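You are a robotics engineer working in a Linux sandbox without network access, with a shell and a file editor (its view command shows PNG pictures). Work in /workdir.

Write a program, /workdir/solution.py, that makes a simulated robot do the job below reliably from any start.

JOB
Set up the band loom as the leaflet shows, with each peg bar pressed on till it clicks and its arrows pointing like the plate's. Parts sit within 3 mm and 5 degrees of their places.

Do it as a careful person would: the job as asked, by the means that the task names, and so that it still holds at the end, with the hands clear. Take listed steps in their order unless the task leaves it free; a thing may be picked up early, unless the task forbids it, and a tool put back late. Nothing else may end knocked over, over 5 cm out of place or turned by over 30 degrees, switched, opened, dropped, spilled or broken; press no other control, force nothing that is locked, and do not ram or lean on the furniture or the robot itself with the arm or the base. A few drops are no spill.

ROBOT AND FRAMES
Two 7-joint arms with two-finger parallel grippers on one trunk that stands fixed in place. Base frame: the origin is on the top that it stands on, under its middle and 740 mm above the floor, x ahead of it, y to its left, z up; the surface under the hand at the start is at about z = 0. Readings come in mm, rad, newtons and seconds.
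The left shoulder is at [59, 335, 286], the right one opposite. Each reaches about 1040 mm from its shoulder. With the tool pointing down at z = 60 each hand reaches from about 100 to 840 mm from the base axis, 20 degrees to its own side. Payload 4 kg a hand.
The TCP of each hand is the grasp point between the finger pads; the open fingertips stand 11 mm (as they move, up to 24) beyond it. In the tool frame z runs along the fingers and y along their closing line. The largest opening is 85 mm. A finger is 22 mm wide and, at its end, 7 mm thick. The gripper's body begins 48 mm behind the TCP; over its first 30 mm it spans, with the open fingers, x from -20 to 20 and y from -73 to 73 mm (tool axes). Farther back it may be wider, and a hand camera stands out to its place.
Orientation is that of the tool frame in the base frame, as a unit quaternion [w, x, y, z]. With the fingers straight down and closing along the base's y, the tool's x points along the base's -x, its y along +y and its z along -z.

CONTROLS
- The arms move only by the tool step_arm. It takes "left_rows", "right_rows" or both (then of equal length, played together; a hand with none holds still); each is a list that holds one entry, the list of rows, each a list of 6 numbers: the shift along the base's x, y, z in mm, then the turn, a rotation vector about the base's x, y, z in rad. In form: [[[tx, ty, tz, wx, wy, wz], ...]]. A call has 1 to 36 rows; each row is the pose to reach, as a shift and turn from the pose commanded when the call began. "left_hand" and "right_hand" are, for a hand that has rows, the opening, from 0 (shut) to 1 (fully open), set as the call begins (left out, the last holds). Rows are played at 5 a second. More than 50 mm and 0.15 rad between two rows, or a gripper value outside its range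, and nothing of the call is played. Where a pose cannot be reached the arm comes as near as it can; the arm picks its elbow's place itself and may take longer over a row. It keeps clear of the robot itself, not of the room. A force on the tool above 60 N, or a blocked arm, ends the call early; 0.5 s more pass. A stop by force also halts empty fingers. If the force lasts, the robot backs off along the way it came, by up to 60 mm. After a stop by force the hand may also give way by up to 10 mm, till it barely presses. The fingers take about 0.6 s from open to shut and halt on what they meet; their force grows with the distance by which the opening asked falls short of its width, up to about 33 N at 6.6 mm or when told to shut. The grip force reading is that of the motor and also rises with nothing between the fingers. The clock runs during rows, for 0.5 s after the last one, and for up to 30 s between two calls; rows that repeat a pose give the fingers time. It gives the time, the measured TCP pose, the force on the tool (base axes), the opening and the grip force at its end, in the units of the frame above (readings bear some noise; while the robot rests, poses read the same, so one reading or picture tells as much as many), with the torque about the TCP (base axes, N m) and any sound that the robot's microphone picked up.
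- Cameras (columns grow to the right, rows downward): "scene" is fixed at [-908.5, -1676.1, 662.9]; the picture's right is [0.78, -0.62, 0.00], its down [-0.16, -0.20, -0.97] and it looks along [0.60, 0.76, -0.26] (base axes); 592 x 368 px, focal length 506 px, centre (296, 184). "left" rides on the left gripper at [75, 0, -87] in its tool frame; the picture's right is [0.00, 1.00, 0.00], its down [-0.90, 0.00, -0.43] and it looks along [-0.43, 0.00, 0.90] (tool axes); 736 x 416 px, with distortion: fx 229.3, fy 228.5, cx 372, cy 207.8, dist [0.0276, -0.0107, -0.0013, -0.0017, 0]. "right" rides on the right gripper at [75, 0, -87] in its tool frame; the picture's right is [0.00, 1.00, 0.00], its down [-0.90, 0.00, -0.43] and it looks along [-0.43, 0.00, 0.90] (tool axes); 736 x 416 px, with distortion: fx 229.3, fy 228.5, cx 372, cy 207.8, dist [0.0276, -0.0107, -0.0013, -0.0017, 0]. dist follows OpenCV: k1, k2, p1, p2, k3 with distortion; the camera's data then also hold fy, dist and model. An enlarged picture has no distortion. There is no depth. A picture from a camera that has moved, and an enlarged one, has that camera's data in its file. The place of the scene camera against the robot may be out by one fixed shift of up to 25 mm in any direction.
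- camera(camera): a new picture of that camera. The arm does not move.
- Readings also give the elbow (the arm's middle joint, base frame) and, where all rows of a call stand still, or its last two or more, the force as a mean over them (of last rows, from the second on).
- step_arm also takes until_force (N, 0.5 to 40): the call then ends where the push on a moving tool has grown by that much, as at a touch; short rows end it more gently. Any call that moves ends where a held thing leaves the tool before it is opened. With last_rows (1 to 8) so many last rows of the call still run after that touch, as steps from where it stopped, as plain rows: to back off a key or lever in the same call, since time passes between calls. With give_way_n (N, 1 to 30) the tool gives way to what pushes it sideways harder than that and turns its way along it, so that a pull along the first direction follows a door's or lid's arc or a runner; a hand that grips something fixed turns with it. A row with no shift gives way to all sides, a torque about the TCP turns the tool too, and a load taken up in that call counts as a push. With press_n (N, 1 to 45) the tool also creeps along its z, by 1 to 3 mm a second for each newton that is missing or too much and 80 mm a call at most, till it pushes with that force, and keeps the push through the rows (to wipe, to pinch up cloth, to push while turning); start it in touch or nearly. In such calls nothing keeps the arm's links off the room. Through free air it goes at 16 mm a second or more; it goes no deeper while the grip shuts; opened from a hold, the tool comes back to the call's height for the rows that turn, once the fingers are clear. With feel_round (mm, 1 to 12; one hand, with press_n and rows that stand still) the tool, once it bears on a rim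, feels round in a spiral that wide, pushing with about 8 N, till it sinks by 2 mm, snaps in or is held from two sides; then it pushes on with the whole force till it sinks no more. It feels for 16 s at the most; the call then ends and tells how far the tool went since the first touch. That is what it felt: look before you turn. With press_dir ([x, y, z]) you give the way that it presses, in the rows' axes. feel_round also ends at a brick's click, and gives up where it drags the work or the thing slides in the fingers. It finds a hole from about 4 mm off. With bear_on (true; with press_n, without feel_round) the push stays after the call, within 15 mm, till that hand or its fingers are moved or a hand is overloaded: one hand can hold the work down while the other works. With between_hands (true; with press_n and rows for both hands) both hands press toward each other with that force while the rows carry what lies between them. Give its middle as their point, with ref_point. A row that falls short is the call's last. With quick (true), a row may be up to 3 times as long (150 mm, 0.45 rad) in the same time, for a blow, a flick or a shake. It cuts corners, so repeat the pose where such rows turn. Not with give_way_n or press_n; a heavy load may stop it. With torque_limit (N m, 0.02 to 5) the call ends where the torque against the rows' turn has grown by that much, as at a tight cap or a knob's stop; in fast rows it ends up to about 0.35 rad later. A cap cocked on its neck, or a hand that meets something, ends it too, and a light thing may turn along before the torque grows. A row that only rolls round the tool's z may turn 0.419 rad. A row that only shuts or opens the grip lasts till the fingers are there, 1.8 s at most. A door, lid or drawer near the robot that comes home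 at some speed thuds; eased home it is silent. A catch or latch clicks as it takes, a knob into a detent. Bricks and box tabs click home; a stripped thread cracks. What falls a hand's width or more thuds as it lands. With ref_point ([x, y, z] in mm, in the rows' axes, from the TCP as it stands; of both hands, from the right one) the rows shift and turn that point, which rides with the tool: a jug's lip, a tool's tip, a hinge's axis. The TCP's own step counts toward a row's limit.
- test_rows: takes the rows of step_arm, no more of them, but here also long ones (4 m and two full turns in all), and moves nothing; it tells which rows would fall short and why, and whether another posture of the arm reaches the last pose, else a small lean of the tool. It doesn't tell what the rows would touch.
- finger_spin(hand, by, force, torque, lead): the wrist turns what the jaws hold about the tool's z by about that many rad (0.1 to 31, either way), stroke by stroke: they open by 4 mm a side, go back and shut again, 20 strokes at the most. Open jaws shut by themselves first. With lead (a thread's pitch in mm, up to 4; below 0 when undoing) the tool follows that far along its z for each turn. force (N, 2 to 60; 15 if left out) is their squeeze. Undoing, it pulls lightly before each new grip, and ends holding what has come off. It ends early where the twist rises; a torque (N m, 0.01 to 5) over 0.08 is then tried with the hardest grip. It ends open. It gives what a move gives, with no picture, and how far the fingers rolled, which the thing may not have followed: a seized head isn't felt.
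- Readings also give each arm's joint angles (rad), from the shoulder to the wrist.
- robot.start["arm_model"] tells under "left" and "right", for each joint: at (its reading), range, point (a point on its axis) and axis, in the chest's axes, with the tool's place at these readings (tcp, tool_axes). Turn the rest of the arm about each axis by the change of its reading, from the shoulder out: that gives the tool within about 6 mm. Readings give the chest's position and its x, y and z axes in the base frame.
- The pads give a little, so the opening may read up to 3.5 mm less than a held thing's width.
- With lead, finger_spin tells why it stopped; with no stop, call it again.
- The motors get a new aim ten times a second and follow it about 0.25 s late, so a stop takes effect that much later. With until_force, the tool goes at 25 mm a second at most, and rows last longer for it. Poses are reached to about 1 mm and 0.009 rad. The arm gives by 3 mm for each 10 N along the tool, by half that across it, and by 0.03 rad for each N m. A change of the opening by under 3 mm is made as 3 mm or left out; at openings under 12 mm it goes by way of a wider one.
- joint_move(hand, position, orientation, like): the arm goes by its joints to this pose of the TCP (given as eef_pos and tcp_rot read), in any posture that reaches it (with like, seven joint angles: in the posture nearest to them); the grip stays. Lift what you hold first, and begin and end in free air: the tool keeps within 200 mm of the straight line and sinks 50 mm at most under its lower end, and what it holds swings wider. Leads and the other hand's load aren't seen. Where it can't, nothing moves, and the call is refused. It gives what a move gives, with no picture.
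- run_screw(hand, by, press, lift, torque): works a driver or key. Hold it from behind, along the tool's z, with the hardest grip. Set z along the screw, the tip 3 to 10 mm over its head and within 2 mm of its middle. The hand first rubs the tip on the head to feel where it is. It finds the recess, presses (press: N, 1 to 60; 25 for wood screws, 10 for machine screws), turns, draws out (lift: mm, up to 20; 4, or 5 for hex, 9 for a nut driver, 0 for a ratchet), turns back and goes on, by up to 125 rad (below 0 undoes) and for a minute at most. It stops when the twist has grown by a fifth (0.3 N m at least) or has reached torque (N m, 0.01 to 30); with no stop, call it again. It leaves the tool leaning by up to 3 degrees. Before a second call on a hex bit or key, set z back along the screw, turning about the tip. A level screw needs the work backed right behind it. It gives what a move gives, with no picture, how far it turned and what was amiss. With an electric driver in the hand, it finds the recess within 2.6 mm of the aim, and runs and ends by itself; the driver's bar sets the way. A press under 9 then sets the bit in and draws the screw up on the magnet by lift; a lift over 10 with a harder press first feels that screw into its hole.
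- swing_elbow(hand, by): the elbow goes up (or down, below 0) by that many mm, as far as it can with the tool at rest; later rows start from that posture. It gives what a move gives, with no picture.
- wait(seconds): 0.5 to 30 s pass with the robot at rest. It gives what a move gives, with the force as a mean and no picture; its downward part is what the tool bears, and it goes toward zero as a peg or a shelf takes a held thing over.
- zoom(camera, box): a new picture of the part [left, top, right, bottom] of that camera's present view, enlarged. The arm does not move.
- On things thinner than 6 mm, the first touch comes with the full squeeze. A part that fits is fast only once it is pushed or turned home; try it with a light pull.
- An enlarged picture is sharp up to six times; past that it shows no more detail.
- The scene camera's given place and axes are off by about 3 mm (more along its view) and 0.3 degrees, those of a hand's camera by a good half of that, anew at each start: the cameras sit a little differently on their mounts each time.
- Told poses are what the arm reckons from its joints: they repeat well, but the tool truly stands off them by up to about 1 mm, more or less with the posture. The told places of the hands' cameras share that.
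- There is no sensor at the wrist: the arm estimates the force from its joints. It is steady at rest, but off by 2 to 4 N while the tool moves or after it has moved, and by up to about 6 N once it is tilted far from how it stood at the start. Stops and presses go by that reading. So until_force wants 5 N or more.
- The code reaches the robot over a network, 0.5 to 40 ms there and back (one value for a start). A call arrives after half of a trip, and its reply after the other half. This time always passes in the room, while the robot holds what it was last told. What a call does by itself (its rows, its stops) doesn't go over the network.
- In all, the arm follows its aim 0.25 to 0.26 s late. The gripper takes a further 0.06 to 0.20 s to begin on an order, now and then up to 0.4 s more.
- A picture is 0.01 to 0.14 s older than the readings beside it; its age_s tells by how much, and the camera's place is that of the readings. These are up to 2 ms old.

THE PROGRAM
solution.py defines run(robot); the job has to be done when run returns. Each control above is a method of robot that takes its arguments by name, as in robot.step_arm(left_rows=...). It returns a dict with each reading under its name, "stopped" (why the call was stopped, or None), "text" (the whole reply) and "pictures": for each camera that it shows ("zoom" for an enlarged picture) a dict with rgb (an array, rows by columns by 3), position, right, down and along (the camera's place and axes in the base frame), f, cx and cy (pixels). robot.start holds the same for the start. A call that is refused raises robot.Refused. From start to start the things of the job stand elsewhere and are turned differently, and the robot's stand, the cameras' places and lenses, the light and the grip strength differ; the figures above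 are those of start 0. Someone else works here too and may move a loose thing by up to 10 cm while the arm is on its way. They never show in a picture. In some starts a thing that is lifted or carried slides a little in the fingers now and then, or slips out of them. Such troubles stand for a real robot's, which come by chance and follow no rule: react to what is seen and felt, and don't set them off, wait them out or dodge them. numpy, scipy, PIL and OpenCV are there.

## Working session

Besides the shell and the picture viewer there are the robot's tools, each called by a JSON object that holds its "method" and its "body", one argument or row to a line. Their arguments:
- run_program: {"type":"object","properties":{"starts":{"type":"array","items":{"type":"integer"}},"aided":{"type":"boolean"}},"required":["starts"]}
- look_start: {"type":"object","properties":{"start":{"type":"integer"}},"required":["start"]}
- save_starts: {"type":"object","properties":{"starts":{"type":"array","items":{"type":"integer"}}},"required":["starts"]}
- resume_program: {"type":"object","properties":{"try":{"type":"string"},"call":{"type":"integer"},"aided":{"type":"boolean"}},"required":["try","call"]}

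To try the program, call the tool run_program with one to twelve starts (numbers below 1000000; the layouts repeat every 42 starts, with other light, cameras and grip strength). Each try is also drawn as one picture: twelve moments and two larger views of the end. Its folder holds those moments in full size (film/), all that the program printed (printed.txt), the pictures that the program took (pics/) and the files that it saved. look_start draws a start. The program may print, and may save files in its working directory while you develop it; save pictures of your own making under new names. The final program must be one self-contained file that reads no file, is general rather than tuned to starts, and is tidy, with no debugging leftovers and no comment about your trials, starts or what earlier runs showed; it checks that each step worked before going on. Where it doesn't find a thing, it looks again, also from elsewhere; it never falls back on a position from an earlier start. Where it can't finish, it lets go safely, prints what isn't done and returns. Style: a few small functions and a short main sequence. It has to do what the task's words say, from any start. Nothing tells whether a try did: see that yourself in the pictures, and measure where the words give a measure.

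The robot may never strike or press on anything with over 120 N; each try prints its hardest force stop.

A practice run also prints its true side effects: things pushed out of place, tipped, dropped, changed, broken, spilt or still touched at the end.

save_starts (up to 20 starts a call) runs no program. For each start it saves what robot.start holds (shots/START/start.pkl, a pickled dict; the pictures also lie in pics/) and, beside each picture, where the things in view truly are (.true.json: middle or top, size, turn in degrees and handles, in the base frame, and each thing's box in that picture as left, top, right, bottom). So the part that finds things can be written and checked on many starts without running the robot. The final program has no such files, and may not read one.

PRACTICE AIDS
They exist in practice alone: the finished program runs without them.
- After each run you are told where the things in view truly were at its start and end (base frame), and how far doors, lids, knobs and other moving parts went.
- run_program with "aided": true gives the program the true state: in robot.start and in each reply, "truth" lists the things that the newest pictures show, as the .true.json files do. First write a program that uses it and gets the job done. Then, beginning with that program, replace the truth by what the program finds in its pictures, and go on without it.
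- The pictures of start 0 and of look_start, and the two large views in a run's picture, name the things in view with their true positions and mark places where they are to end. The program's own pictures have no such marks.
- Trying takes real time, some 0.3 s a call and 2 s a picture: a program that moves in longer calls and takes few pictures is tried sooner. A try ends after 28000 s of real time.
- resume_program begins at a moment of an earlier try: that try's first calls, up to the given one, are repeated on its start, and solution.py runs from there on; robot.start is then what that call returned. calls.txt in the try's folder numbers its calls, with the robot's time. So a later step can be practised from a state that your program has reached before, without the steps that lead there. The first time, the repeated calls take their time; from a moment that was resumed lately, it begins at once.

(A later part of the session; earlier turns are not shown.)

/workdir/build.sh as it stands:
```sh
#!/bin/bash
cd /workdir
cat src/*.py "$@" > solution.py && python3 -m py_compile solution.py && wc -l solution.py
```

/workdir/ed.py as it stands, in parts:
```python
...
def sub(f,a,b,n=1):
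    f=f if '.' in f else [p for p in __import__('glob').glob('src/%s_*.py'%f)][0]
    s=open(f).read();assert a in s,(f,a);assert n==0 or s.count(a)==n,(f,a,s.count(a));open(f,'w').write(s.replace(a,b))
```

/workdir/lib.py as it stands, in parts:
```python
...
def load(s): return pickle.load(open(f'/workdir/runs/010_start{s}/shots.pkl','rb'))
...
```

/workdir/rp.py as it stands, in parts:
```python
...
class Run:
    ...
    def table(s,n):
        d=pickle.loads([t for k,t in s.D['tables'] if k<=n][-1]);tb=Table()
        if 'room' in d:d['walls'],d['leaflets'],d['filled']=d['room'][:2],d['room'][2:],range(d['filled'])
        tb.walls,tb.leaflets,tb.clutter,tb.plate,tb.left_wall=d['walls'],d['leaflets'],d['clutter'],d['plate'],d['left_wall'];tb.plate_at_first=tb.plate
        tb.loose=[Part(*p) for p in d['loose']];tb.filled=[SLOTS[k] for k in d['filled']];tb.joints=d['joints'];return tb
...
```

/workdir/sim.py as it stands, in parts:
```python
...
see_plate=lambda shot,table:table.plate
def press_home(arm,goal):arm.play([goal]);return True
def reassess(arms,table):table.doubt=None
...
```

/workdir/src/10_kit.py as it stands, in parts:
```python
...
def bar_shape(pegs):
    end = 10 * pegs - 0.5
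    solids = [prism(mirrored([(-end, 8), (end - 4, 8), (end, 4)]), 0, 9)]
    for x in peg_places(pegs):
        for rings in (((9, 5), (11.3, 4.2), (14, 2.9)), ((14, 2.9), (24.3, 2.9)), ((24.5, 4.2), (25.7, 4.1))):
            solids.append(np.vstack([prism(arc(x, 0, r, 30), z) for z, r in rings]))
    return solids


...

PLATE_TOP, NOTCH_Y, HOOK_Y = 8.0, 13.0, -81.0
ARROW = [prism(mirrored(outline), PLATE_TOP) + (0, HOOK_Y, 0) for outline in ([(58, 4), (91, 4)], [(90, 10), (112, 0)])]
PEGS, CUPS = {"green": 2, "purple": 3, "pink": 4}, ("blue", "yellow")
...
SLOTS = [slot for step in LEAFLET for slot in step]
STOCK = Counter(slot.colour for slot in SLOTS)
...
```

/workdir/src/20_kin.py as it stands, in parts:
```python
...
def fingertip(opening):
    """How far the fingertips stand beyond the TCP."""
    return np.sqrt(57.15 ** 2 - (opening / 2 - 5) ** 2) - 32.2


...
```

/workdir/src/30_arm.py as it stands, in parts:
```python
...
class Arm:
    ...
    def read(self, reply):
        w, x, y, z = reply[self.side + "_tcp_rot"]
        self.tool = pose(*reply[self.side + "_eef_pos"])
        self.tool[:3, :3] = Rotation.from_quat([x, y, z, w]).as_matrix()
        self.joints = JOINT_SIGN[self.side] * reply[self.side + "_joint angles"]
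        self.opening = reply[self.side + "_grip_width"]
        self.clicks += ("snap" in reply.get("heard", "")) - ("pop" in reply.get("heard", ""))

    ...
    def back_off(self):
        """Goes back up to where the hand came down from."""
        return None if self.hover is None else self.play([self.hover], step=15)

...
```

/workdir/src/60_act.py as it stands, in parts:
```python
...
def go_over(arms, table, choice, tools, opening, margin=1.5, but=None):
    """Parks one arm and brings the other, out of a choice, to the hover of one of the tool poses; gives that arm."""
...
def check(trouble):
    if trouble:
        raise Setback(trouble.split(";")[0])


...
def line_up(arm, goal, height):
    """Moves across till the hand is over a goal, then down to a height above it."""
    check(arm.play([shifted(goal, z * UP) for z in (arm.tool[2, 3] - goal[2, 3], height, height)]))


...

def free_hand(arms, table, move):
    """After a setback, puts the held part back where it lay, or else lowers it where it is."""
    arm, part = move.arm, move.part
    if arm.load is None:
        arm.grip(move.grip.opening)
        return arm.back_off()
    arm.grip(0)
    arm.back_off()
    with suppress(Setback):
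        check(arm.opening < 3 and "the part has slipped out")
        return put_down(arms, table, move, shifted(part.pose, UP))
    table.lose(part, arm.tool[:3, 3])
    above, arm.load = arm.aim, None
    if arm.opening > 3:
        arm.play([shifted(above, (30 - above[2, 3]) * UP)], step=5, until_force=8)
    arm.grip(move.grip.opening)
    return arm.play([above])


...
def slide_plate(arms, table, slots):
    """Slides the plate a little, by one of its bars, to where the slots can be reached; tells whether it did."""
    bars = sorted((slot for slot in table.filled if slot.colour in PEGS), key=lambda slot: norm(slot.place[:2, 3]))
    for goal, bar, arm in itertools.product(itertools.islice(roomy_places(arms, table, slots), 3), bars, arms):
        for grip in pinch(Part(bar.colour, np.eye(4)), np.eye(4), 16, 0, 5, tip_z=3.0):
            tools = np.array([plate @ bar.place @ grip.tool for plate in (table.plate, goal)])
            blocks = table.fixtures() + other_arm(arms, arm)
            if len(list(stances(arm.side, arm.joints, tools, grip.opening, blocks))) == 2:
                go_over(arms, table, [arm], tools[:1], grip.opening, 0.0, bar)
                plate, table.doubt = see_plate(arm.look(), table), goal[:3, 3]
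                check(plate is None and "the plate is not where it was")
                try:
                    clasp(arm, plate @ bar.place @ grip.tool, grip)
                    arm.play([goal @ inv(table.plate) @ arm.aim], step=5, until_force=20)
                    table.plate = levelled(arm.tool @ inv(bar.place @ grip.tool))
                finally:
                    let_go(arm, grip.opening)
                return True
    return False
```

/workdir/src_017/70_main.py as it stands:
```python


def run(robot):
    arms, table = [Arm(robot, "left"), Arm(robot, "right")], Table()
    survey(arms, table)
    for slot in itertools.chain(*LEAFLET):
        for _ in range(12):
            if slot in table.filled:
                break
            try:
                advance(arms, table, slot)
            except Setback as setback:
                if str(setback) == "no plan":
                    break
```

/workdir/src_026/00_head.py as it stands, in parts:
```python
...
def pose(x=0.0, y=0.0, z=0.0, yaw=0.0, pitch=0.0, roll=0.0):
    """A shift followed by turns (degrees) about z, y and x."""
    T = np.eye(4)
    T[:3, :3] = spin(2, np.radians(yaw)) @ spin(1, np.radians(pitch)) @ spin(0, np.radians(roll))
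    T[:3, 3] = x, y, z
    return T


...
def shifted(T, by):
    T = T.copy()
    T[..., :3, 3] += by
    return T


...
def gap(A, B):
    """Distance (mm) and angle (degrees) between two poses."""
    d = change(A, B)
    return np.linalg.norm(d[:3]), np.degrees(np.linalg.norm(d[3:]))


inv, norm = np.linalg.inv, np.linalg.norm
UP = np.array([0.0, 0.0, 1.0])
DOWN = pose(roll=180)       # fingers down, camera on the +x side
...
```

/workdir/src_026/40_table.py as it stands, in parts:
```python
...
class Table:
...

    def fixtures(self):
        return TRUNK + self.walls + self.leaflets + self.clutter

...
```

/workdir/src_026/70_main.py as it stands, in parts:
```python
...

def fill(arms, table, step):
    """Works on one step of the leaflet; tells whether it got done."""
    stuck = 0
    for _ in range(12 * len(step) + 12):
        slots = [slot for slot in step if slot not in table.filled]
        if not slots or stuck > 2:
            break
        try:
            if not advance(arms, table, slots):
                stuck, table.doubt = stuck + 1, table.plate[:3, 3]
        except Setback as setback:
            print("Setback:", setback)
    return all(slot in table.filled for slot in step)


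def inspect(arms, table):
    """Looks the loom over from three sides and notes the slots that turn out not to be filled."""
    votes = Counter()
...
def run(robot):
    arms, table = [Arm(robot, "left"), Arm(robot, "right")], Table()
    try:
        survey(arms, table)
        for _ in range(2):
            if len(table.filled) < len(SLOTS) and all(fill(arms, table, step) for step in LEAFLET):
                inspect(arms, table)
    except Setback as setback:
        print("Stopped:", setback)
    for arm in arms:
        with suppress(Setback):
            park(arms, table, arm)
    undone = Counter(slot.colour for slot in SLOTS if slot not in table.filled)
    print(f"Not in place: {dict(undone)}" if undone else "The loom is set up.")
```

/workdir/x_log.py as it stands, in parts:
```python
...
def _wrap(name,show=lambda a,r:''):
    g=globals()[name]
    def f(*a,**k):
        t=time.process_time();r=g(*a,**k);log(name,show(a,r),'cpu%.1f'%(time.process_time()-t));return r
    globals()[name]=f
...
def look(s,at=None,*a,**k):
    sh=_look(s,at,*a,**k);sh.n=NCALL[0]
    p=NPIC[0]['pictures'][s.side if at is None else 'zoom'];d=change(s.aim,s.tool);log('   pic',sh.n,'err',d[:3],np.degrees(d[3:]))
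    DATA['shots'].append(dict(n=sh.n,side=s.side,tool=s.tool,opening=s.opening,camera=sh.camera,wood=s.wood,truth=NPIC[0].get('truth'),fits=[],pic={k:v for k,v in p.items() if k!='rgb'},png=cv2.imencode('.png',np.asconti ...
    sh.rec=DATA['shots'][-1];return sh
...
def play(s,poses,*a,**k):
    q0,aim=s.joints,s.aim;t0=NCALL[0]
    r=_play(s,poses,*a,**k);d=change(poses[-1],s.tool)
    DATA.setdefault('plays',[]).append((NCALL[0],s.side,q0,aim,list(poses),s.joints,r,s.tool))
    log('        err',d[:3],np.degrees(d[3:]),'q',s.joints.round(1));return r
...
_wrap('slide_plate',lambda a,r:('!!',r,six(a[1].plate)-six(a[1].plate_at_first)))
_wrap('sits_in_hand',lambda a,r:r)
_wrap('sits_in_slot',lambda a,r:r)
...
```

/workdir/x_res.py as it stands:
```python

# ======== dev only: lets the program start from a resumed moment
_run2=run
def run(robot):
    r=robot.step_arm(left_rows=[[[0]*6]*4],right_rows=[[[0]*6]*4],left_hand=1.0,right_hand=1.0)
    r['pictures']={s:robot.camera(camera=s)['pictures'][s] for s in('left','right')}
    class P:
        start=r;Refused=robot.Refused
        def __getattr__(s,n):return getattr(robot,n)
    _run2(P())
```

```bash
cd /workdir && cp -r src src_030 && cat > /tmp/e.py <<'EOF'
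from ed import sub
sub('10','PLATE_TOP, NOTCH_Y, HOOK_Y = 8.0, 13.0, -81.0','PLATE_TOP, PEG_TOP, NOTCH_Y, HOOK_Y = 8.0, 25.7, 13.0, -81.0')
sub('10','((24.5, 4.2), (25.7, 4.1))','((24.5, 4.2), (PEG_TOP, 4.1))')
sub('40','''    def fixtures(self):
''','''    def bars(self):
        """The filled slots of the peg bars."""
        return [slot for slot in self.filled if slot.colour in PEGS]

    def fixtures(self):
''')
sub('60','''    bars = sorted((slot for slot in table.filled if slot.colour in PEGS), key=lambda slot: norm(slot.place[:2, 3]))
''','''    bars = sorted(table.bars(), key=lambda slot: norm(slot.place[:2, 3]))
''')
sub('60','''def free_hand(arms, table, move):
''','''def press_on(arms, table, bar):
    """Pushes with the shut fingers on the pegs of a bar that lies in its slot."""
    heads = [bar.place @ pose(z=PEG_TOP + fingertip(0) + 3, yaw=yaw) @ DOWN for yaw in (0, 180)]
    arm = go_over(arms, table, arms, table.plate @ np.array(heads), 0, 0.0, bar)
    check(see_plate(arm.look(), table) is None and "the plate is not where it was")
    goal = min(table.plate @ np.array(heads), key=lambda tool: gap(tool, arm.aim)[1])
    line_up(arm, goal, 5)
    arm.play([shifted(goal, -4 * UP)], step=3, until_force=8)
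    arm.play([arm.aim] * 5, press_n=30)
    check(arm.back_off())


def free_hand(arms, table, move):
''')
sub('70','''def fill(arms, table, step):
''','''def unclicked(arms, table):
    """How many more bars are in their slots than have clicked and stayed so."""
    return max(len(table.bars()) - sum(arm.clicks for arm in arms), 0)


def fill(arms, table, step):
''')
sub('70','''            print("Setback:", setback)
    return all''','''            print("Setback:", setback)
    for bar in reversed(table.bars()):
        if unclicked(arms, table):
            with suppress(Setback):
                press_on(arms, table, bar)
    return all''')
sub('70','''    undone = Counter(slot.colour for slot in SLOTS if slot not in table.filled)
    print(f"Not in place: {dict(undone)}" if undone else "The loom is set up.")''','''    undone = [f"{count} {colour} not in place" for colour, count in (STOCK - Counter(s.colour for s in table.filled)).items()]
    undone += [f"{count} bars not heard to click" for count in [unclicked(arms, table)] if count]
    print("Not done: " + ", ".join(undone) if undone else "The loom is set up.")''')
sub('sim.py','def press_home(arm,goal):arm.play([goal]);return True','def press_home(arm,goal):arm.play([goal]);arm.clicks+=arm.load.colour in PEGS;return True')
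sub('x_log.py',"_wrap('sits_in_hand'","_wrap('press_on',lambda a,r:('!!',a[2].colour,SLOTS.index(a[2]),unclicked(*a[:2])))\n_wrap('sits_in_hand'")
EOF
python3 /tmp/e.py 2>&1 || PYTHONPATH=. python3 /tmp/e.py; tail -22 src/70_main.py; ./build.sh x_log.py x_res.py
```

```text
        see_plate(shot, table)
        votes.update({slot: 1 if sits_in_slot(shot, table, slot) else -1 for slot in table.filled})
    table.filled = [slot for slot in table.filled if votes[slot] >= 0]
    if len(table.filled) < len(SLOTS):
        table.doubt = table.plate[:3, 3]


def run(robot):
    arms, table = [Arm(robot, "left"), Arm(robot, "right")], Table()
    try:
        survey(arms, table)
        for _ in range(2):
            if len(table.filled) < len(SLOTS) and all(fill(arms, table, step) for step in LEAFLET):
                inspect(arms, table)
    except Setback as setback:
        print("Stopped:", setback)
    for arm in arms:
        with suppress(Setback):
            park(arms, table, arm)
    undone = [f"{count} {colour} not in place" for colour, count in (STOCK - Counter(s.colour for s in table.filled)).items()]
    undone += [f"{count} bars not heard to click" for count in [unclicked(arms, table)] if count]
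    print("Not done: " + ", ".join(undone) if undone else "The loom is set up.")
1893 solution.py
```

```bash
cd /workdir && cat > /tmp/e.py <<'EOF'
from ed import sub
s=open('src/70_main.py').read()
i=s.index('    undone = [f"{count}')
s=s[:i]+'''    undone = Counter(slot.colour for slot in SLOTS if slot not in table.filled)
    if undone or unclicked(arms, table):
        print(f"Not done. Parts not in place: {dict(undone)}; bars not heard to click: {unclicked(arms, table)}.")
    else:
        print("The loom is set up.")
'''
open('src/70_main.py','w').write(s)
EOF
PYTHONPATH=. python3 /tmp/e.py; ./build.sh x_log.py x_res.py; timeout 500 python3 sim.py 6 11 17
```

```text
1895 solution.py
6 ok w545 l1 t563 jm1 cpu14 .......S.S....SDDSD  
11 ok w495 l1 t541 jm10 cpu11 ........S....SDDD  
17 ok w845 l1 t606 jm21 cpu11 ...........S.SD<slide True [ -18.    0. -340.]>DD  
```

{"method": "resume_program", "body": {
  "try": "030_start76",
  "call": 182,
  "aided": true
}}

```text
start 76: the program ran to its end; ended at 1425 s after 862 calls; force stops 0; side effects: none; picture: runs/031_start76/film.png
truly, at the start (base frame, mm): loom plate middle [325.0, -100.0, 11.0], turned -90.0 degrees; band cup middle [342.0, 99.0, 13.0], turned 29.0 degrees; band cup middle [389.0, -286.0, 13.0], turned 50.0 degrees; band hook middle [160.0, -4.0, 7.0], turned 46.0 degrees; short peg bar middle [447.0, -391.0, 8.0], turned 30.0 degrees; long peg bar middle [89.0, -121.0, 8.0], turned 31.0 degrees; short peg bar middle [145.0, -457.0, 8.0], turned 22.0 degrees; medium peg bar middle [347.0, -417.0, 8.0], turned -80.0 degrees; medium peg bar middle [192.0, -278.0, 8.0], turned 161.0 degrees; medium peg bar middle [274.0, 262.0, 8.0], turned -94.0 degrees;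 long peg bar middle [271.0, -432.0, 8.0], turned 73.0 degrees; short peg bar middle [567.0, -418.0, 8.0], turned -28.0 degrees; long peg bar middle [207.0, 176.0, 8.0], turned 177.0 degrees; medium peg bar middle [135.0, 317.0, 8.0], turned 86.0 degrees; medium peg bar middle [420.0, 209.0, 8.0], turned -63.0 degrees; medium peg bar middle [31.0, 125.0, 8.0], turned 117.0 degrees
truly, at the end (base frame, mm): loom plate middle [332.0, -109.0, 11.0], turned -87.0 degrees; band cup middle [339.0, 34.0, 13.0], turned 93.0 degrees; band cup middle [351.0, -249.0, 13.0], turned -87.0 degrees; band hook middle [251.0, -87.0, 19.0], turned -87.0 degrees; short peg bar middle [412.0, -165.0, 22.0], turned -87.0 degrees; long peg bar middle [409.0, -105.0, 22.0], turned -88.0 degrees; short peg bar middle [279.0, -51.0, 22.0], turned -88.0 degrees; medium peg bar middle [316.0, -170.0, 22.0], turned -87.0 degrees; medium peg bar middle [375.0, -47.0, 22.0], turned -87.0 degrees; medium peg bar middle [380.0, -167.0, 22.0], turned -88.0 degrees; long peg bar middle [343.0, -48.0, 22.0], turned -87.0 degrees; short peg bar middle [345.0, -108.0, 22.0], turned -87.0 degrees; long peg bar middle [281.0, -111.0, 22.0], turned -88.0 degrees; medium peg bar middle [313.0, -110.0, 22.0], turned -88.0 degrees; medium peg bar middle [377.0, -107.0, 22.0], turned -88.0 degrees; medium peg bar middle [311.0, -50.0, 22.0], turned -88.0 degrees
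Setback: stopped in row 5 (right hand): the held thing left the tool
Not done. Parts not in place: {}; bars not heard to click: 1.
```

```bash
cd /workdir && grep -n "^press_on\|^!!\|^survey\|heard" runs/031_start76/log.txt | cut -c1-200 | head -80; n=$(grep -n "^press_on" runs/031_start76/log.txt | head -1 | cut -d: -f1); sed -n "$((n-20)),$((n+1))p" runs/031_start76/log.txt | grep -v "  err" | cut -c1-200; python3 t_end.py 031
```

```text
63:!! SEARCH {'green': 1, 'pink': 1, 'purple': 1} [ 332. -107.   -0.]
106:!! SEARCH end {}
107:survey (array([ 331.83, -107.25,   -0.  ,  -87.76,    0.  ,   -0.  ]), {}, 14, np.float64(450.0), None) cpu12.7
138:!! SEARCH {'pink': 1} [255.  93.  15.]
144:!! SEARCH end {}
174:  #88 t354.9 step_ r n5 {'press_n': 30} [ 411.5 -106.1   36.6] F [-5.5 -1.9 30.3] w 16.0 37.7  {'heard': 'snap'}
239:  #118 t403.3 step_ l n5 {'press_n': 30} [ 413.7 -164.3   36.1] F [-10.6   9.2  29.1] w 16.0 37.6  {'heard': 'snap'}
304:  #149 t445.7 step_ l n5 {'press_n': 30} [376.3 -45.7  36.7] F [-8.1  6.6 29.7] w 16.0 37.7  {'heard': 'snap'}
371:  #181 t492.6 step_ r n5 {'press_n': 30} [ 379.  -105.3   38.4] F [-5.8 -2.8 29.1] w 16.0 37.6  {'heard': 'snap'}
434:  #210 t536.2 step_ r n5 {'press_n': 30} [ 381.6 -166.3   36.3] F [-6.4 -1.6 29.6] w 16.0 38.1  {'heard': 'snap'}
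466:!! SETBACK stopped in row 5 (right hand): the held thing left the tool ['make_move', 'make_move', 'put_down', 'go_over', 'travel', 'check']
473:!! SEARCH {'pink': 1} [205. 152.  91.]
481:!! SEARCH end {}
535:  #256 t613.4 step_ r n5 {'press_n': 30} [343.7 -47.8  36.5] F [-4.1 -4.4 29.2] w 16.0 37.2  {'heard': 'snap'}
600:  #287 t658.3 step_ r n5 {'press_n': 30} [ 346.2 -109.1   37.3] F [-5.3 -2.7 29.7] w 16.0 37.6  {'heard': 'snap'}
665:  #317 t704.5 step_ l n5 {'press_n': 30} [ 348.3 -167.6   35.6] F [-6.7 10.5 29.2] w 16.0 37.5  {'heard': 'snap'}
687:press_on ('!!', 'pink', 8, 1) cpu0.1
700:press_on ('!!', 'green', 7, 1) cpu0.1
713:press_on ('!!', 'pink', 6, 1) cpu0.1
726:press_on ('!!', 'purple', 5, 1) cpu0.1
739:press_on ('!!', 'purple', 4, 1) cpu0.1
752:press_on ('!!', 'purple', 3, 1) cpu0.1
765:press_on ('!!', 'green', 2, 1) cpu0.1
778:press_on ('!!', 'pink', 1, 1) cpu0.1
791:press_on ('!!', 'green', 0, 1) cpu0.1
852:  #406 t824.3 step_ r n5 {'press_n': 30} [310.8 -50.   36.6] F [-5.1 -2.5 30.4] w 16.0 37.6  {'heard': 'snap'}
918:  #438 t868.8 step_ r n5 {'press_n': 30} [ 313.3 -110.1   37.4] F [-4.4 -3.1 31.2] w 16.0 37.5  {'heard': 'snap'}
1005:  #478 t926.1 step_ r n5 {'press_n': 30} [ 315.6 -169.6   36.3] F [-5.2 -1.3 30.1] w 16.0 37.6  {'heard': 'snap'}
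1068:  #507 t970.3 step_ r n5 {'press_n': 30} [278.1 -51.1  35.3] F [-5.4 -6.6 29.9] w 16.0 37.5  {'heard': 'snap'}
1179:  #558 t1052.6 step_ r n5 {'press_n': 30} [ 280.9 -112.    35.6] F [-4.2 -1.9 29.8] w 16.0 38.0  {'heard': 'snap'}
1266:  #598 t1109.9 step_ r n5 {'press_n': 30} [ 282.9 -171.3   35.4] F [-4.3 -3.2 30.6] w 16.0 37.9  {'heard': 'snap'}
1288:press_on ('!!', 'green', 14, 1) cpu0.1
1301:press_on ('!!', 'pink', 13, 1) cpu0.1
1314:press_on ('!!', 'green', 12, 1) cpu0.1
1327:press_on ('!!', 'purple', 11, 1) cpu0.1
1340:press_on ('!!', 'purple', 10, 1) cpu0.1
1353:press_on ('!!', 'purple', 9, 1) cpu0.1
1366:press_on ('!!', 'pink', 8, 1) cpu0.1
1379:press_on ('!!', 'green', 7, 1) cpu0.1
1392:press_on ('!!', 'pink', 6, 1) cpu0.1
1405:press_on ('!!', 'purple', 5, 1) cpu0.1
1418:press_on ('!!', 'purple', 4, 1) cpu0.1
1431:press_on ('!!', 'purple', 3, 1) cpu0.1
1444:press_on ('!!', 'green', 2, 1) cpu0.1
1457:press_on ('!!', 'pink', 1, 1) cpu0.1
1470:press_on ('!!', 'green', 0, 1) cpu0.1
1626:press_on ('!!', 'green', 14, 1) cpu0.1
1639:press_on ('!!', 'pink', 13, 1) cpu0.1
1652:press_on ('!!', 'green', 12, 1) cpu0.1
1665:press_on ('!!', 'purple', 11, 1) cpu0.1
1678:press_on ('!!', 'purple', 10, 1) cpu0.1
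1691:press_on ('!!', 'purple', 9, 1) cpu0.1
1704:press_on ('!!', 'pink', 8, 1) cpu0.1
1717:press_on ('!!', 'green', 7, 1) cpu0.1
1730:press_on ('!!', 'pink', 6, 1) cpu0.1
1743:press_on ('!!', 'purple', 5, 1) cpu0.1
1756:press_on ('!!', 'purple', 4, 1) cpu0.1
1769:press_on ('!!', 'purple', 3, 1) cpu0.1
1782:press_on ('!!', 'green', 2, 1) cpu0.1
1795:press_on ('!!', 'pink', 1, 1) cpu0.1
1808:press_on ('!!', 'green', 0, 1) cpu0.1
  #318 t706.4 step_ l n2 {'left_hand': 0.24} [ 347.6 -166.5   35.6] F [-0.9  0.3  0.4] w 20.0 0.0  
  #319 t708.1 step_ l n6  [ 348.3 -167.1   80.6] F [-1.2 -0.5  0.2] w 20.0 0.1  
   pic 320 err [0. 0. 0.] [-0.09  0.06  0.04]
   fit 320 plate d [-0.23 -0.38  0.35  0.01 -0.01  0.01] agr0.74
   pic 321 err [0. 0. 0.] [-0.1   0.06  0.04]
sits_in_slot True cpu0.0
  #322 t709.2 step_ l n2 {'left_hand': 0.0} [ 347.5 -168.1  121.4] F [-1.3  0.7 -0.7] w 0.0 29.4  
   pic 323 err [ 0.24 -0.01 -0.03] [-0.23 -0.01  0.02]
   fit 323 plate d [-0.52 -0.22  0.1  -0.02  0.02 -0.09] agr0.89
  #324 t710.5 step_ l n4  [ 347.9 -167.2   65.4] F [-0.8  0.4  1.1] w 0.0 29.7  
  #325 t711.9 step_ l n4 {'until_force': 8} [ 347.6 -167.5   59. ] F [-2.2  0.9  5. ] w 0.0 27.8  
  #326 t713.4 step_ l n5 {'press_n': 30} [ 347.6 -167.5   58.7] F [-7.8  9.9 31.1] w 0.0 28.1  
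  #327 t714.9 step_ l n5  [ 346.8 -167.4  104.7] F [-1.2  1.1  0.1] w 0.0 29.7  
press_on ('!!', 'pink', 8, 1) cpu0.1
  #328 t715.8 step_ l n2 {'left_hand': 0.0} [ 343.4 -108.3  121.7] F [-2.  -0.7  0.7] w 0.0 29.6  
031_start76 OK seen15 SD....F.....S..SS.S.SDDD {'held thing left the to': 1} askew 2 feel 0 jm 23   cpu47
```

```bash
cd /workdir && grep -n "^==\|identify" runs/031_start76/log.txt | head -5 | cut -c1-200; cat > x_t.py <<'EOF'

def fill(arms,table,step):
    table.filled=SLOTS[:2];table.loose=[p for p in table.loose if norm(p.centre-table.plate[:3,3])>130]
    for b in SLOTS[1::-1]:press_on(arms,table,b)
    return False
EOF
./build.sh x_log.py x_t.py x_res.py
```

```text
84:identify_askew ('!!', 'green', array([406.61, -43.2 ,   8.8 ,  92.08,  -2.6 ,  -1.6 ]), np.float64(0.92)) cpu1.8
97:identify_askew ('!!', 'pink', array([ 407.53, -103.14,   12.03,   92.45,    0.11,   22.88]), np.float64(0.94)) cpu3.1
109:== SHIFT pink right [ 408. -103.   12.   92.    0.   23.] -> [251.  90.   3. 122.   0.  23.] tool [ 411. -103.   36.   92.    0.  180.] cost2.6 filled 1 cpu14
146:== SEAT pink right [254.  91.  -0. -58.   0.  -0.] -> [ 411. -105.    8.  -88.    0.    0.] tool [ 254.   91.   28.  122.   -0. -180.] cost0.5 filled 1 cpu15
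185:== FLIP green left [ 188. -147.    8.  156.    0.  -90.] -> [ 280. -284.    0.  150.    0.   -0.] tool [ 183. -160.   27. -114.   10. -180.] cost7.1 filled 2 cpu16
1900 solution.py
```

{"method": "resume_program", "body": {
  "try": "030_start76",
  "call": 182,
  "aided": true
}}

```text
start 76: the program ran to its end; ended at 349 s after 89 calls; force stops 0; side effects: none; picture: runs/032_start76/film.png
truly, at the start (base frame, mm): loom plate middle [325.0, -100.0, 11.0], turned -90.0 degrees; band cup middle [342.0, 99.0, 13.0], turned 29.0 degrees; band cup middle [389.0, -286.0, 13.0], turned 50.0 degrees; band hook middle [160.0, -4.0, 7.0], turned 46.0 degrees; short peg bar middle [447.0, -391.0, 8.0], turned 30.0 degrees; long peg bar middle [89.0, -121.0, 8.0], turned 31.0 degrees; short peg bar middle [145.0, -457.0, 8.0], turned 22.0 degrees; medium peg bar middle [347.0, -417.0, 8.0], turned -80.0 degrees; medium peg bar middle [192.0, -278.0, 8.0], turned 161.0 degrees; medium peg bar middle [274.0, 262.0, 8.0], turned -94.0 degrees; long peg bar middle [271.0, -432.0, 8.0], turned 73.0 degrees; short peg bar middle [567.0, -418.0, 8.0], turned -28.0 degrees; long peg bar middle [207.0, 176.0, 8.0], turned 177.0 degrees; medium peg bar middle [135.0, 317.0, 8.0], turned 86.0 degrees; medium peg bar middle [420.0, 209.0, 8.0], turned -63.0 degrees; medium peg bar middle [31.0, 125.0, 8.0], turned 117.0 degrees
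truly, at the end (base frame, mm): loom plate middle [332.0, -108.0, 11.0], turned -88.0 degrees; band cup middle [342.0, 99.0, 13.0], turned 29.0 degrees; band cup middle [389.0, -286.0, 13.0], turned 50.0 degrees; band hook middle [160.0, -4.0, 7.0], turned 46.0 degrees; short peg bar middle [183.0, -160.0, 8.0], turned 156.0 degrees; long peg bar middle [409.0, -104.0, 22.0], turned -88.0 degrees; short peg bar middle [145.0, -457.0, 8.0], turned 22.0 degrees; medium peg bar middle [347.0, -417.0, 8.0], turned -80.0 degrees; medium peg bar middle [192.0, -278.0, 8.0], turned 161.0 degrees; medium peg bar middle [274.0, 262.0, 8.0], turned -94.0 degrees; long peg bar middle [271.0, -432.0, 8.0], turned 73.0 degrees; short peg bar middle [567.0, -418.0, 8.0], turned -28.0 degrees; long peg bar middle [207.0, 176.0, 8.0], turned 177.0 degrees; medium peg bar middle [135.0, 317.0, 8.0], turned 86.0 degrees; medium peg bar middle [420.0, 209.0, 8.0], turned -63.0 degrees; medium peg bar middle [31.0, 125.0, 8.0], turned 117.0 degrees
Not done. Parts not in place: {'green': 4, 'purple': 6, 'pink': 3, 'orange': 1, 'blue': 1, 'yellow': 1}; bars not heard to click: 1.
```

```bash
cd /workdir && tail -42 runs/032_start76/log.txt | grep -v "  err" | cut -c1-200
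```

```text
  #68 t326.3 step_ r n2 {'right_hand': 0.0} [406.4 -44.4 121.3] F [0.3 1.6 0.9] w 0.0 30.5  
   pic 69 err [-0.27  0.27 -0.13] [-0.02  0.25  0.26]
   fit 69 plate d [-0.19  0.39  0.28  0.09  0.09 -0.01] agr0.94
  #70 t327.6 step_ r n4  [407.1 -44.   66. ] F [-0.7  0.9  1.7] w 0.0 30.5  
  #71 t328.9 step_ r n4 {'until_force': 8} [407.1 -44.1  59.1] F [-0.2  1.2  6.2] w 0.0 27.8  
  #72 t330.4 step_ r n5 {'press_n': 30} [407.2 -44.   58.8] F [-5.7 -3.6 29.6] w 0.0 28.2  
  #73 t331.9 step_ r n5  [406.4 -45.1 108.7] F [-0.3  0.8  0.2] w 0.0 30.2  
press_on ('!!', 'green', 0, 1) cpu0.1
  #74 t332.9 step_ r n2 {'right_hand': 0.0} [ 408.9 -104.5  120.9] F [-0.6  1.1  0.3] w 0.0 30.5  
   pic 75 err [-0.5  -0.21 -0.53] [ 0.18 -0.27 -0.26]
   fit 75 plate d [ 0.52 -1.01  0.05 -0.15  0.08 -0.02] agr0.97
  #76 t334.2 step_ r n4  [ 408.2 -105.    66. ] F [0.8 0.4 0.8] w 0.0 30.5  
  #77 t335.6 step_ r n4 {'until_force': 8} [ 408.9 -104.7   59.1] F [-1.1  0.5  5.4] w 0.0 27.5  
  #78 t337.1 step_ r n5 {'press_n': 30} [ 409.  -104.6   58.8] F [-7.  -3.3 30.3] w 0.0 28.1  
  #79 t338.7 step_ r n5  [ 408.9 -104.6  108.7] F [-1.3  1.6  0.8] w 0.0 30.3  
press_on ('!!', 'pink', 1, 1) cpu0.1
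  #80 t339.6 step_ r n2 {'right_hand': 0.0} [406.3 -45.  121.4] F [-1.1 -0.2  0.5] w 0.0 30.6  
   pic 81 err [ 0.18  0.1  -0.03] [-0.28  0.35 -0.03]
   fit 81 plate d [-0.45  1.53  0.28  0.13  0.09 -0.  ] agr0.96
  #82 t341.0 step_ r n4  [407.6 -44.8  65.6] F [-0.4  1.9 -0.1] w 0.0 30.5  
  #83 t342.3 step_ r n4 {'until_force': 8} [408.2 -44.8  59.1] F [-1.3 -0.5  5.9] w 0.0 27.9  
  #84 t343.8 step_ r n5 {'press_n': 30} [408.3 -44.7  58.8] F [-7.  -5.5 30.8] w 0.0 27.7  
  #85 t345.3 step_ r n5  [405.4 -45.2 108. ] F [-0.9  0.6 -1.9] w 0.0 30.6  
press_on ('!!', 'green', 0, 1) cpu0.1
  #86 t349.0 step_ r n15  [ 365.1 -329.4  580.4] F [0.8 0.7 0.1] w 0.0 30.4  
cpu11
```

```bash
cd /workdir && grep -n "heard" runs/032_start76/log.txt | cut -c1-200;  tail -58 runs/032_start76/log.txt | head -18| grep -v "  err" | cut -c1-200
```

```text
125:  #66 t323.8 step_ r n5 {'press_n': 30} [ 410.4 -104.2   58.8] F [-5.4 -3.5 29.2] w 0.0 28.4  {'heard': 'snap'}
survey (array([ 333.89, -106.13,   -0.  ,  -87.7 ,    0.  ,   -0.  ]), {}, 17, np.float64(445.0), None) cpu9.9
  #61 t315.6 step_ l n32  [364.9 330.6 580.8] F [-0.9  0.2  0.6] w 84.8 0.1  
  #62 t319.5 step_ r n13 {'right_hand': 0.0} [ 411.9 -103.2  121.3] F [0.  2.3 2.1] w 0.0 30.3  
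   pic 63 err [ 1.07 -0.16 -0.13] [ 0.24  0.42 -0.24]
   fit 63 plate d [ 1.45 -1.86  0.14 -0.05  0.12 -0.04] agr0.98
  #64 t320.8 step_ r n4  [ 409.9 -104.4   66.6] F [-1.   0.6 -0.3] w 0.0 30.7  
  #65 t322.3 step_ r n4 {'until_force': 8} [ 410.2 -104.2   60.3] F [-0.8  1.4  0.9] w 0.0 27.8 stopped in row 4 (right hand): TOUCH 
  #66 t323.8 step_ r n5 {'press_n': 30} [ 410.4 -104.2   58.8] F [-5.4 -3.5 29.2] w 0.0 28.4  {'heard': 'snap'}
  #67 t325.3 step_ r n5  [ 410.1 -103.2  108.6] F [-0.1  1.6  0.5] w 0.0 31.0  
press_on ('!!', 'pink', 1, 1) cpu0.2
  #68 t326.3 step_ r n2 {'right_hand': 0.0} [406.4 -44.4 121.3] F [0.3 1.6 0.9] w 0.0 30.5  
```

```bash
cd /workdir && rm x_t.py && ./build.sh && python3 - <<'EOF'
import ast,re,collections
src=open('solution.py').read();t=ast.parse(src)
names=collections.Counter(re.findall(r'[A-Za-z_]\w*',src))
defs=set()
for n in ast.walk(t):
    if isinstance(n,(ast.FunctionDef,ast.ClassDef)):defs.add(n.name)
    if isinstance(n,(ast.Import,ast.ImportFrom)):defs|={a.asname or a.name for a in n.names}
    if isinstance(n,ast.Name) and isinstance(n.ctx,ast.Store):defs.add(n.id)
    if isinstance(n,ast.Attribute) and isinstance(n.ctx,ast.Store):defs.add(n.attr)
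    if isinstance(n,ast.arg):defs.add(n.arg)
print('once',[d for d in defs if names[d]<2])
for f in ast.walk(t):
    if isinstance(f,ast.FunctionDef):
        st={n.id for n in ast.walk(f) if isinstance(n,ast.Name) and isinstance(n.ctx,ast.Store)}|{a.arg for a in f.args.args}
        ld={n.id for n in ast.walk(f) if isinstance(n,ast.Name) and isinstance(n.ctx,ast.Load)}
        if st-ld-{'_','self'}:print(f.name,st-ld)
        if f.end_lineno-f.lineno>32:print('long',f.name,f.end_lineno-f.lineno)
print(max(map(len,src.split('\n'))),[w for w in('open(','truth','pickle','start 0','trial','debug') if w in src])
EOF
grep -n "trial\|print(" solution.py | cut -c1-160; cat src/15_vision.py
```

```text
1798 solution.py
once ['run']
136 ['trial']
510:    trials = [rated(pose(*centre, yaw=yaw, roll=roll)) for yaw in range(0, 180, 20) for roll in range(0, 360, 45)]
512:        trials = sorted(trials, key=lambda trial: -trial[0])[:keep]
515:            trials[k] = max(trials[k], rated(trials[k][1] @ twist(step)), key=lambda trial: trial[0])
516:    score, T = trials[0]
1325:        trial.plate = plate
1326:        return all(can_reach(arms, trial, slot, margin) for slot in slots)
1328:    trial = copy.copy(table)
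1763:            print("Setback:", setback)
1790:        print("Stopped:", setback)
1796:        print(f"Not done. Parts not in place: {dict(undone)}; bars not heard to click: {unclicked(arms, table)}.")
1798:        print("The loom is set up.")

# ---------------------------------------------------------------- pictures

# Tints are (log red/green, log blue/green), counted from the tint of the table's wood.
TINTS = {"wood": (0, 0), "paper": (-0.07, 0.17), "plate": (-0.11, 0.41), "green": (-0.6, 0.07),
         "purple": (0.11, 0.7), "pink": (0.42, 0.55), "blue": (-0.6, 0.78), "yellow": (0.15, -0.95),
         "orange": (0.42, -0.6), "teal": (-0.95, 0.33)}
NAMES, TINT_TABLE = list(TINTS), np.array(list(TINTS.values()), np.float32)
WOOD, PAPER, PLATE = 0, 1, 2
LOOK_ALIKE = {"purple": "pink", "pink": "purple", "blue": "teal"}     # in shade or gloss
STRETCH = np.float32([1.7, 1])
GLOSSY_BELOW = {"plate": 7.9, "blue": 12.9, "yellow": 12.9}   # lower down, their walls mirror the table
ON_TABLE = (30, 30, 0.01, 1e-4, 1e-4, 0.5)      # how far a fit may shift (mm) and turn (rad) a thing
NEARLY_LEVEL = (10, 10, 1.5, 0.006, 0.006, 0.1)
ANY_WAY = (10, 10, 3, 0.2, 0.2, 0.2)
IN_HAND = (4, 0.2, 0.02, 1e-4, 1e-4, 1e-4)


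def sample(image, uv):
    uv = uv.astype(np.float32)
    return cv2.remap(image, uv[..., 0], uv[..., 1], cv2.INTER_LINEAR)


def raw_tint(rgb):
    logs = np.log(rgb + 4.0, dtype=np.float32)
    return logs[..., ::2] - logs[..., 1:2]


def wood_tint(rgb):
    """The tint of the table in a camera that looks down at it."""
    pixels = rgb[:200:3, 150:-150:3].reshape(-1, 3)
    tints = raw_tint(pixels[(pixels[:, 1] > 50) & (pixels[:, 0] < 250)])
    tints = tints[(np.abs(tints - (0.155, -0.32)) < (0.1, 0.12)).all(1)]
    wood = np.percentile(tints, 35, axis=0)
    for _ in range(3):
        wood = np.median(tints[norm(tints - wood, axis=1) < 0.06], 0)
    return wood.astype(np.float32)


def camera_pose(picture):
    T = pose(*picture["position"])
    T[:3, :3] = Rotation.from_matrix(np.c_[picture["right"], picture["down"], picture["along"]]).as_matrix()
    return T


class Shot:
    """A picture without distortion, and the camera that took it."""

    def __init__(self, picture, camera, wood):
        self.camera, self.wood = camera, wood
        self.f, self.centre = picture["f"], np.array([picture["cx"], picture["cy"]]) - 0.5
        rgb = np.ascontiguousarray(picture["rgb"])
        if "dist" in picture:
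            K = np.array([[self.f, 0, self.centre[0]], [0, picture["fy"], self.centre[1]], [0, 0, 1]])
            square = np.array([[self.f, 0, self.centre[0]], [0, self.f, self.centre[1]], [0, 0, 1]])
            rgb = cv2.undistort(rgb, K, np.array(picture["dist"], float), None, square)
        self.rgb = rgb.astype(np.float32)
        self.hidden = np.pad(rgb[1:-1, 1:-1].max(2) == 0, 1, constant_values=True).astype(np.uint8)

    def without(self, things):
        """The same picture, with these (colour, pose) things hidden."""
        shot = copy.copy(self)
        shot.hidden = self.hidden.copy()
        for colour, T in things:
            shot.draw(SHAPES[colour], T, shot.hidden)
        return shot

    def project(self, points):
        local = (points - self.camera[:3, 3]) @ self.camera[:3, :3]
        return local[..., :2] / np.maximum(local[..., 2:], 10) * self.f + self.centre

    def locate(self, uv, z):
        """The points at height z that these pixels show."""
        rays = np.concatenate([(uv - self.centre) / self.f, np.ones_like(uv[..., :1])], -1) @ self.camera[:3, :3].T
        return self.camera[:3, 3] + rays * (z - self.camera[2, 3]) / np.minimum(rays[..., 2:], -0.05)

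    def grain(self, point):
        """The width of a pixel at a point."""
        return norm(point - self.camera[:3, 3]) / self.f

    def draw(self, shape, T, mask=None):
        mask = np.zeros_like(self.hidden) if mask is None else mask
        for solid in shape:
            corners = apply(T, solid)
            ahead = (corners - self.camera[:3, 3]) @ self.camera[:3, 2] - 10
            front, behind = corners[ahead > 0], corners[ahead <= 0]
            share = ahead[ahead > 0, None] / (ahead[ahead > 0, None] - ahead[ahead <= 0])
            cuts = (front[:, None] + share[..., None] * (behind - front[:, None])).reshape(-1, 3)
            if len(front):
                uv = np.round(16 * self.project(np.vstack([front, cuts]))).astype(np.int32)
                cv2.fillConvexPoly(mask, cv2.convexHull(uv), 1, shift=4)
        return mask

    def distances(self, rgb):
        """How far pixels are from each tint; gloss may have paled them part of the way to white."""
        u, v = np.moveaxis((raw_tint(rgb) - self.wood - TINT_TABLE[PAPER]) * STRETCH, -1, 0).copy()
        found = []
        for k, (a, b) in enumerate((TINT_TABLE - TINT_TABLE[PAPER]) * STRETCH):
            depth = np.clip((a * u + b * v) / (a * a + b * b), 0.65, 1.1) if NAMES[k] in STOCK else 1
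            found.append(cv2.magnitude(u - depth * a, v - depth * b))
        return np.stack(found)

    @cached_property
    def labels(self):
        return self.distances(self.rgb).argmin(0)

    def shows_bare(self, shape, T, share):
        """Whether more than a share of a thing's place shows the table or the plate instead."""
        there = self.draw(shape, T) > 0
        bare = np.isin(self.labels[there], (WOOD, PLATE)) & (self.hidden[there] == 0)
        return len(bare) > 100 and bare.mean() > share

    def likeness(self, rgb, colour):
        """How far the pixels of some lines have a colour, from 0 to 1."""
        if colour == "dark":
            grey = rgb.mean(2)
            low, high = grey.min(1, keepdims=True), grey.max(1, keepdims=True)
            return (high - grey) / np.maximum(high - low, high / 2 + 1)
        d, own = self.distances(rgb), np.isin(NAMES, (colour, LOOK_ALIKE.get(colour, colour)))
        return np.clip(0.5 + 4 * (d[~own].min(0) - d[own].min(0)), 0, 1)

    def outline(self, shape, T, spacing):
        """Points along the visible outline of a shape, with their outward normals in the picture."""
        points, normals, hulls = [], [], []
        for solid in shape:
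            corners = apply(T, solid)
            uv = self.project(corners)
            a = cv2.convexHull(uv.astype(np.float32), returnPoints=False)[:, 0]
            b = np.roll(a, -1)
            lengths = norm(uv[b] - uv[a], axis=1) + 1e-6
            outward = (uv[b] - uv[a])[:, ::-1] * (1, -1) / lengths[:, None]
            ends = lengths.cumsum()
            along = np.arange(spacing / 2, ends[-1], max(spacing, ends[-1] / 300))
            k = np.searchsorted(ends, along)
            points.append(corners[b[k]] + ((ends[k] - along) / lengths[k])[:, None] * (corners[a[k]] - corners[b[k]]))
            normals.append(outward[k])
            hulls.append((outward.T, (outward * uv[a]).sum(1)))
        points, normals = np.vstack(points), np.vstack(normals)
        outside = self.project(points) + np.array([0.1, 3])[:, None, None] * normals
        seen = sample(1 - self.hidden, outside).all(0)
        for outward, limit in hulls:
            seen &= (outside @ outward > limit).any(2).all(0)
        return points[seen], normals[seen]

    def edges(self, uv, normals, colour, reach):
        """How far along each normal the colour really ends, and how clear that edge is."""
        t = np.arange(-reach - 4, reach + 5)
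        rgb = sample(self.rgb, uv[:, None] + t[:, None] * normals[:, None])
        like = self.likeness(rgb, colour)
        drop = (like[:, 1:-7] + like[:, 2:-6] - like[:, 6:-2] - like[:, 7:-1]) / 2
        sharp = (like[:, 3:-5] - like[:, 5:-3]) / 2
        best = (drop + sharp - 0.3 * np.abs(t[4:-4]) / reach).argmax(1)
        rows = np.arange(len(uv))
        window = rgb[rows[:, None], best[:, None] + np.arange(9)]
        inner, outer = window[:, :2].mean(1), window[:, 7:].mean(1)
        foreign = outer - inner
        if colour != "dark":        # leave out what shading alone could make of the inner colour
            foreign -= inner * ((foreign * inner).sum(1) / ((inner ** 2).sum(1) + 1e-6))[:, None]
        contrast = norm(foreign, axis=1) + 1e-6
        share = 1 - np.einsum("nkc,nc->nk", window[:, 2:7] - inner[:, None], foreign) / contrast[:, None] ** 2
        offset = t[4:-4][best] - 2.5 + np.clip(share, -0.1, 1.1).sum(1)
        return offset, (drop[rows, best] > 0.45) * np.minimum(contrast / 20, 1)

    def fit(self, shape, colour, T, freedom=ON_TABLE, reaches=(8, 5, 3, 3), axes=np.eye(3)):
        """Moves a shape till its outline lies on the edges of a colour; also tells the share that does."""
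        start, spread, agreed = T, np.r_[freedom, 0.5], 0.0
        middle = shape[0].mean(0)
        for reach in reaches:
            points, normals = self.outline(shape, T, 3.0)
            heights = (points - T[:3, 3]) @ T[:3, 2] if T[2, 2] > 0.9 else points[:, 2]
            sure = heights > GLOSSY_BELOW.get(colour, -np.inf)
            points, normals = points[sure], normals[sure]
            if len(points) < 12:
                return T, 0.0
            uv, pivot = self.project(points), apply(T, middle[None])[0]
            offset, weight = self.edges(uv, normals, colour, reach)
            depth = (points - self.camera[:3, 3]) @ self.camera[:3, 2]
            slope = np.c_[normals * self.f, -((uv - self.centre) * normals).sum(1)] / depth[:, None]
            slope = slope @ self.camera[:3, :3].T
            J = np.c_[slope @ axes, np.cross(points - pivot, slope) @ axes, np.ones(len(uv))] * spread
            gone = change(start @ pose(*middle), T @ pose(*middle)).reshape(2, 3) @ axes
            prior, step = np.r_[gone.ravel(), 0] / spread, np.zeros(7)
            for scale in (reach, reach / 2, reach / 5):
                w = weight / (1 + ((offset - J @ step) / scale) ** 2) ** 2
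                step = np.linalg.solve(J.T @ (w[:, None] * J) + np.eye(7), J.T @ (w * offset) - prior)
            agreed = np.mean((weight > 0) & (np.abs(offset - J @ step) < 1))
            shift, turn = (step * spread)[:6].reshape(2, 3) @ axes.T
            T = pose(*pivot + shift) @ twist(np.r_[0, 0, 0, turn]) @ pose(*-pivot) @ T
        return T, agreed


# ---------------------------------------------------------------- finding things

@dataclass(eq=False)
class Part:
    colour: str
    pose: np.ndarray
    score: float = 1.0      # how well it matched its picture
    grain: float = 9.0      # mm per pixel there
    askew: bool = False     # it lies on or against something else

    @property
    def centre(self):
        return apply(self.pose, MIDDLES[self.colour][None])[0]


def blobs(shot, colour, also=None):
    """Masks and contours of the patches of a colour that are about as large as its thing."""
    own, length = shot.labels == NAMES.index(colour), np.ptp(CORNERS[colour][:, 0])
    patch = ((own | (shot.labels == NAMES.index(also or colour))) & (shot.hidden == 0)).astype(np.uint8)
    for contour in cv2.findContours(patch, cv2.RETR_EXTERNAL, cv2.CHAIN_APPROX_NONE)[0]:
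        rim = shot.locate(contour[:, 0].astype(float), 10)[:, :2].astype(np.float32)
        if len(rim) > 20 and 0.5 * length < 2 * cv2.minEnclosingCircle(rim)[1] < 1.4 * length + 50:
            blob = cv2.drawContours(np.zeros_like(patch), [contour], 0, 1, -1)
            ring = cv2.dilate(blob, np.ones((11, 11))) > cv2.dilate(blob, np.ones((7, 7)))
            if own[blob > 0].mean() > 0.3 and np.mean(shot.labels[ring] == WOOD) > 0.3:
                yield blob, contour[:, 0].astype(float)


def overlap(shot, colour, T, blob):
    drawn = cv2.subtract(shot.draw(SHAPES[colour], T), shot.hidden)
    return cv2.countNonZero(drawn & blob) / max(cv2.countNonZero(drawn | blob), 1)


def guesses(shot, colour, contour):
    """Resting poses whose outlines have about the extent of a contour, in every direction."""
    angles = np.radians(np.arange(0, 360, 15))
    rays = np.array([np.cos(angles), np.sin(angles)])
    middle = (contour.min(0) + contour.max(0)) / 2
    turns = np.array([pose(*shot.locate(middle, 10)[:2], yaw=yaw) for yaw in range(0, 360, 10)])
    found = []
    for rest in RESTS[colour]:
        misfit = (contour @ rays).max(0) - (shot.project(apply(turns @ rest, CORNERS[colour])) @ rays).max(1)
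        shift = misfit @ rays.T / 12
        cost = (misfit - shift @ rays).std(1)
        for k in np.flatnonzero((cost < np.roll(cost, 1)) & (cost <= np.roll(cost, -1))):
            found.append((cost[k], shifted(turns[k] @ rest, shot.locate(middle + shift[k], 10) - shot.locate(middle, 10))))
    found.sort(key=lambda guess: guess[0])
    return [T for cost, T in found[:8 if colour in PEGS else 12] if cost < 2 * found[0][0] + 0.5]


def shaft_contrast(shot, T):
    """How much a thin line ahead of the hook's handle stands out from its sides."""
    uv = shot.project(apply(T, np.array([[(x, y, 6.5) for x in range(50, 90)] for y in (-6, 0, 6)], float)))
    tint, seen = raw_tint(sample(shot.rgb, uv))[..., 1], sample(1 - shot.hidden, uv).all(0)
    return np.median((tint[1] - np.maximum(tint[0], tint[2]))[seen]) if seen.sum() > 5 else 0.03


def agrees_with_rim(shot, T):
    """Whether a cup's top looks as its pose has it: an open top has a bright rim with a dark wall inside."""
    lines = np.array([[(-inward, y, 25.2) for inward in np.arange(0.25, 7, 0.5)] for y in range(-14, 15, 2)])
    sides = [levelled(T) @ pose(yaw=90 * k) @ pose(21.9 + 5 * (k % 2)) for k in range(4)]
    light = np.array([np.log(sample(shot.rgb, shot.project(apply(side, lines))).sum(2) + 12).mean(0) for side in sides])
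    is_open = (np.maximum.accumulate(light, 1) - light).max() > 0.55
    return abs(T[2, 2]) < 0.9 or is_open == (T[2, 2] > 0)


def leans(shot, colour, T):
    """Whether an outline is better explained by a thing that is not level."""
    free, agreed = shot.fit(SHAPES[colour], colour, T, ANY_WAY, (6, 4, 3, 3))
    return agreed < 0.6 or norm(change(T, free)[3:5]) > 0.125


def identify(shot, colour, blob, contour):
    """The resting pose that explains a blob best."""
    grain = shot.grain(shot.locate(contour[0], 10))
    reach = int(2 + 4 / grain)
    fits = [shot.fit(SHAPES[colour], colour, T, reaches=(reach, reach // 2 + 1, 3))
            for T in guesses(shot, colour, contour)]
    if colour in CUPS:
        fits = [fit for fit in fits if agrees_with_rim(shot, fit[0])] or fits
    best, agreed = max(fits, key=lambda fit: overlap(shot, colour, fit[0], blob) + 0.1 * fit[1] * (colour in CUPS))
    if colour == "orange":
        best = max((best, best @ pose(yaw=180)), key=lambda T: shaft_contrast(shot, T))
    elif colour in PEGS:
        best = max((best, best @ pose(yaw=180)), key=lambda T: overlap(shot, colour, T, blob))
    elif agreed < 0.7 and leans(shot, colour, best):
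        agreed = 0.0
    return Part(colour, best, overlap(shot, colour, best, blob) * min(0.6 + agreed, 1), grain)


def find_parts(shot):
    """The parts that lie on the table, wholly in view."""
    border = cv2.dilate(shot.hidden, np.ones((5, 5)))
    found = [identify(shot, colour, blob, contour) for colour in STOCK for also in {None, LOOK_ALIKE.get(colour)}
             for blob, contour in blobs(shot, colour, also) if not (blob & border).any()]
    found.sort(key=lambda part: -part.score)
    return [part for k, part in enumerate(found)
            if part.score > 0.72 and all(norm(part.centre - better.centre) > 14 for better in found[:k])]


def triangulate(shots, masks):
    """The point nearest to the rays through the middles of the masks."""
    across, origins = [], []
    for shot, mask in zip(shots, masks):
        ray = shot.locate(np.argwhere(mask).mean(0)[::-1], 0) - shot.camera[:3, 3]
        across.append(np.eye(3) - np.outer(ray, ray) / (ray @ ray))
        origins.append(across[-1] @ shot.camera[:3, 3])
    return np.linalg.solve(sum(across), sum(origins))


def identify_askew(shots, masks, colour):
    """The pose, of any kind, that best explains the masks in several pictures."""
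    middle, random = pose(*MIDDLES[colour]), np.random.default_rng(0)

    def rated(T):
        return np.mean([overlap(shot, colour, T @ inv(middle), mask) for shot, mask in zip(shots, masks)]), T

    centre = triangulate(shots, masks)
    trials = [rated(pose(*centre, yaw=yaw, roll=roll)) for yaw in range(0, 180, 20) for roll in range(0, 360, 45)]
    for keep, size in ((10, 1), (6, 0.6), (3, 0.35), (2, 0.2), (1, 0.1)):
        trials = sorted(trials, key=lambda trial: -trial[0])[:keep]
        for k, _ in itertools.product(range(keep), range(60)):
            step = size * random.normal(0, (8, 4, 4, 0.5, 0.25, 0.2)) * (random.random(6) < 0.5)
            trials[k] = max(trials[k], rated(trials[k][1] @ twist(step)), key=lambda trial: trial[0])
    score, T = trials[0]
    return Part(colour, T @ inv(middle), score, askew=True)
```

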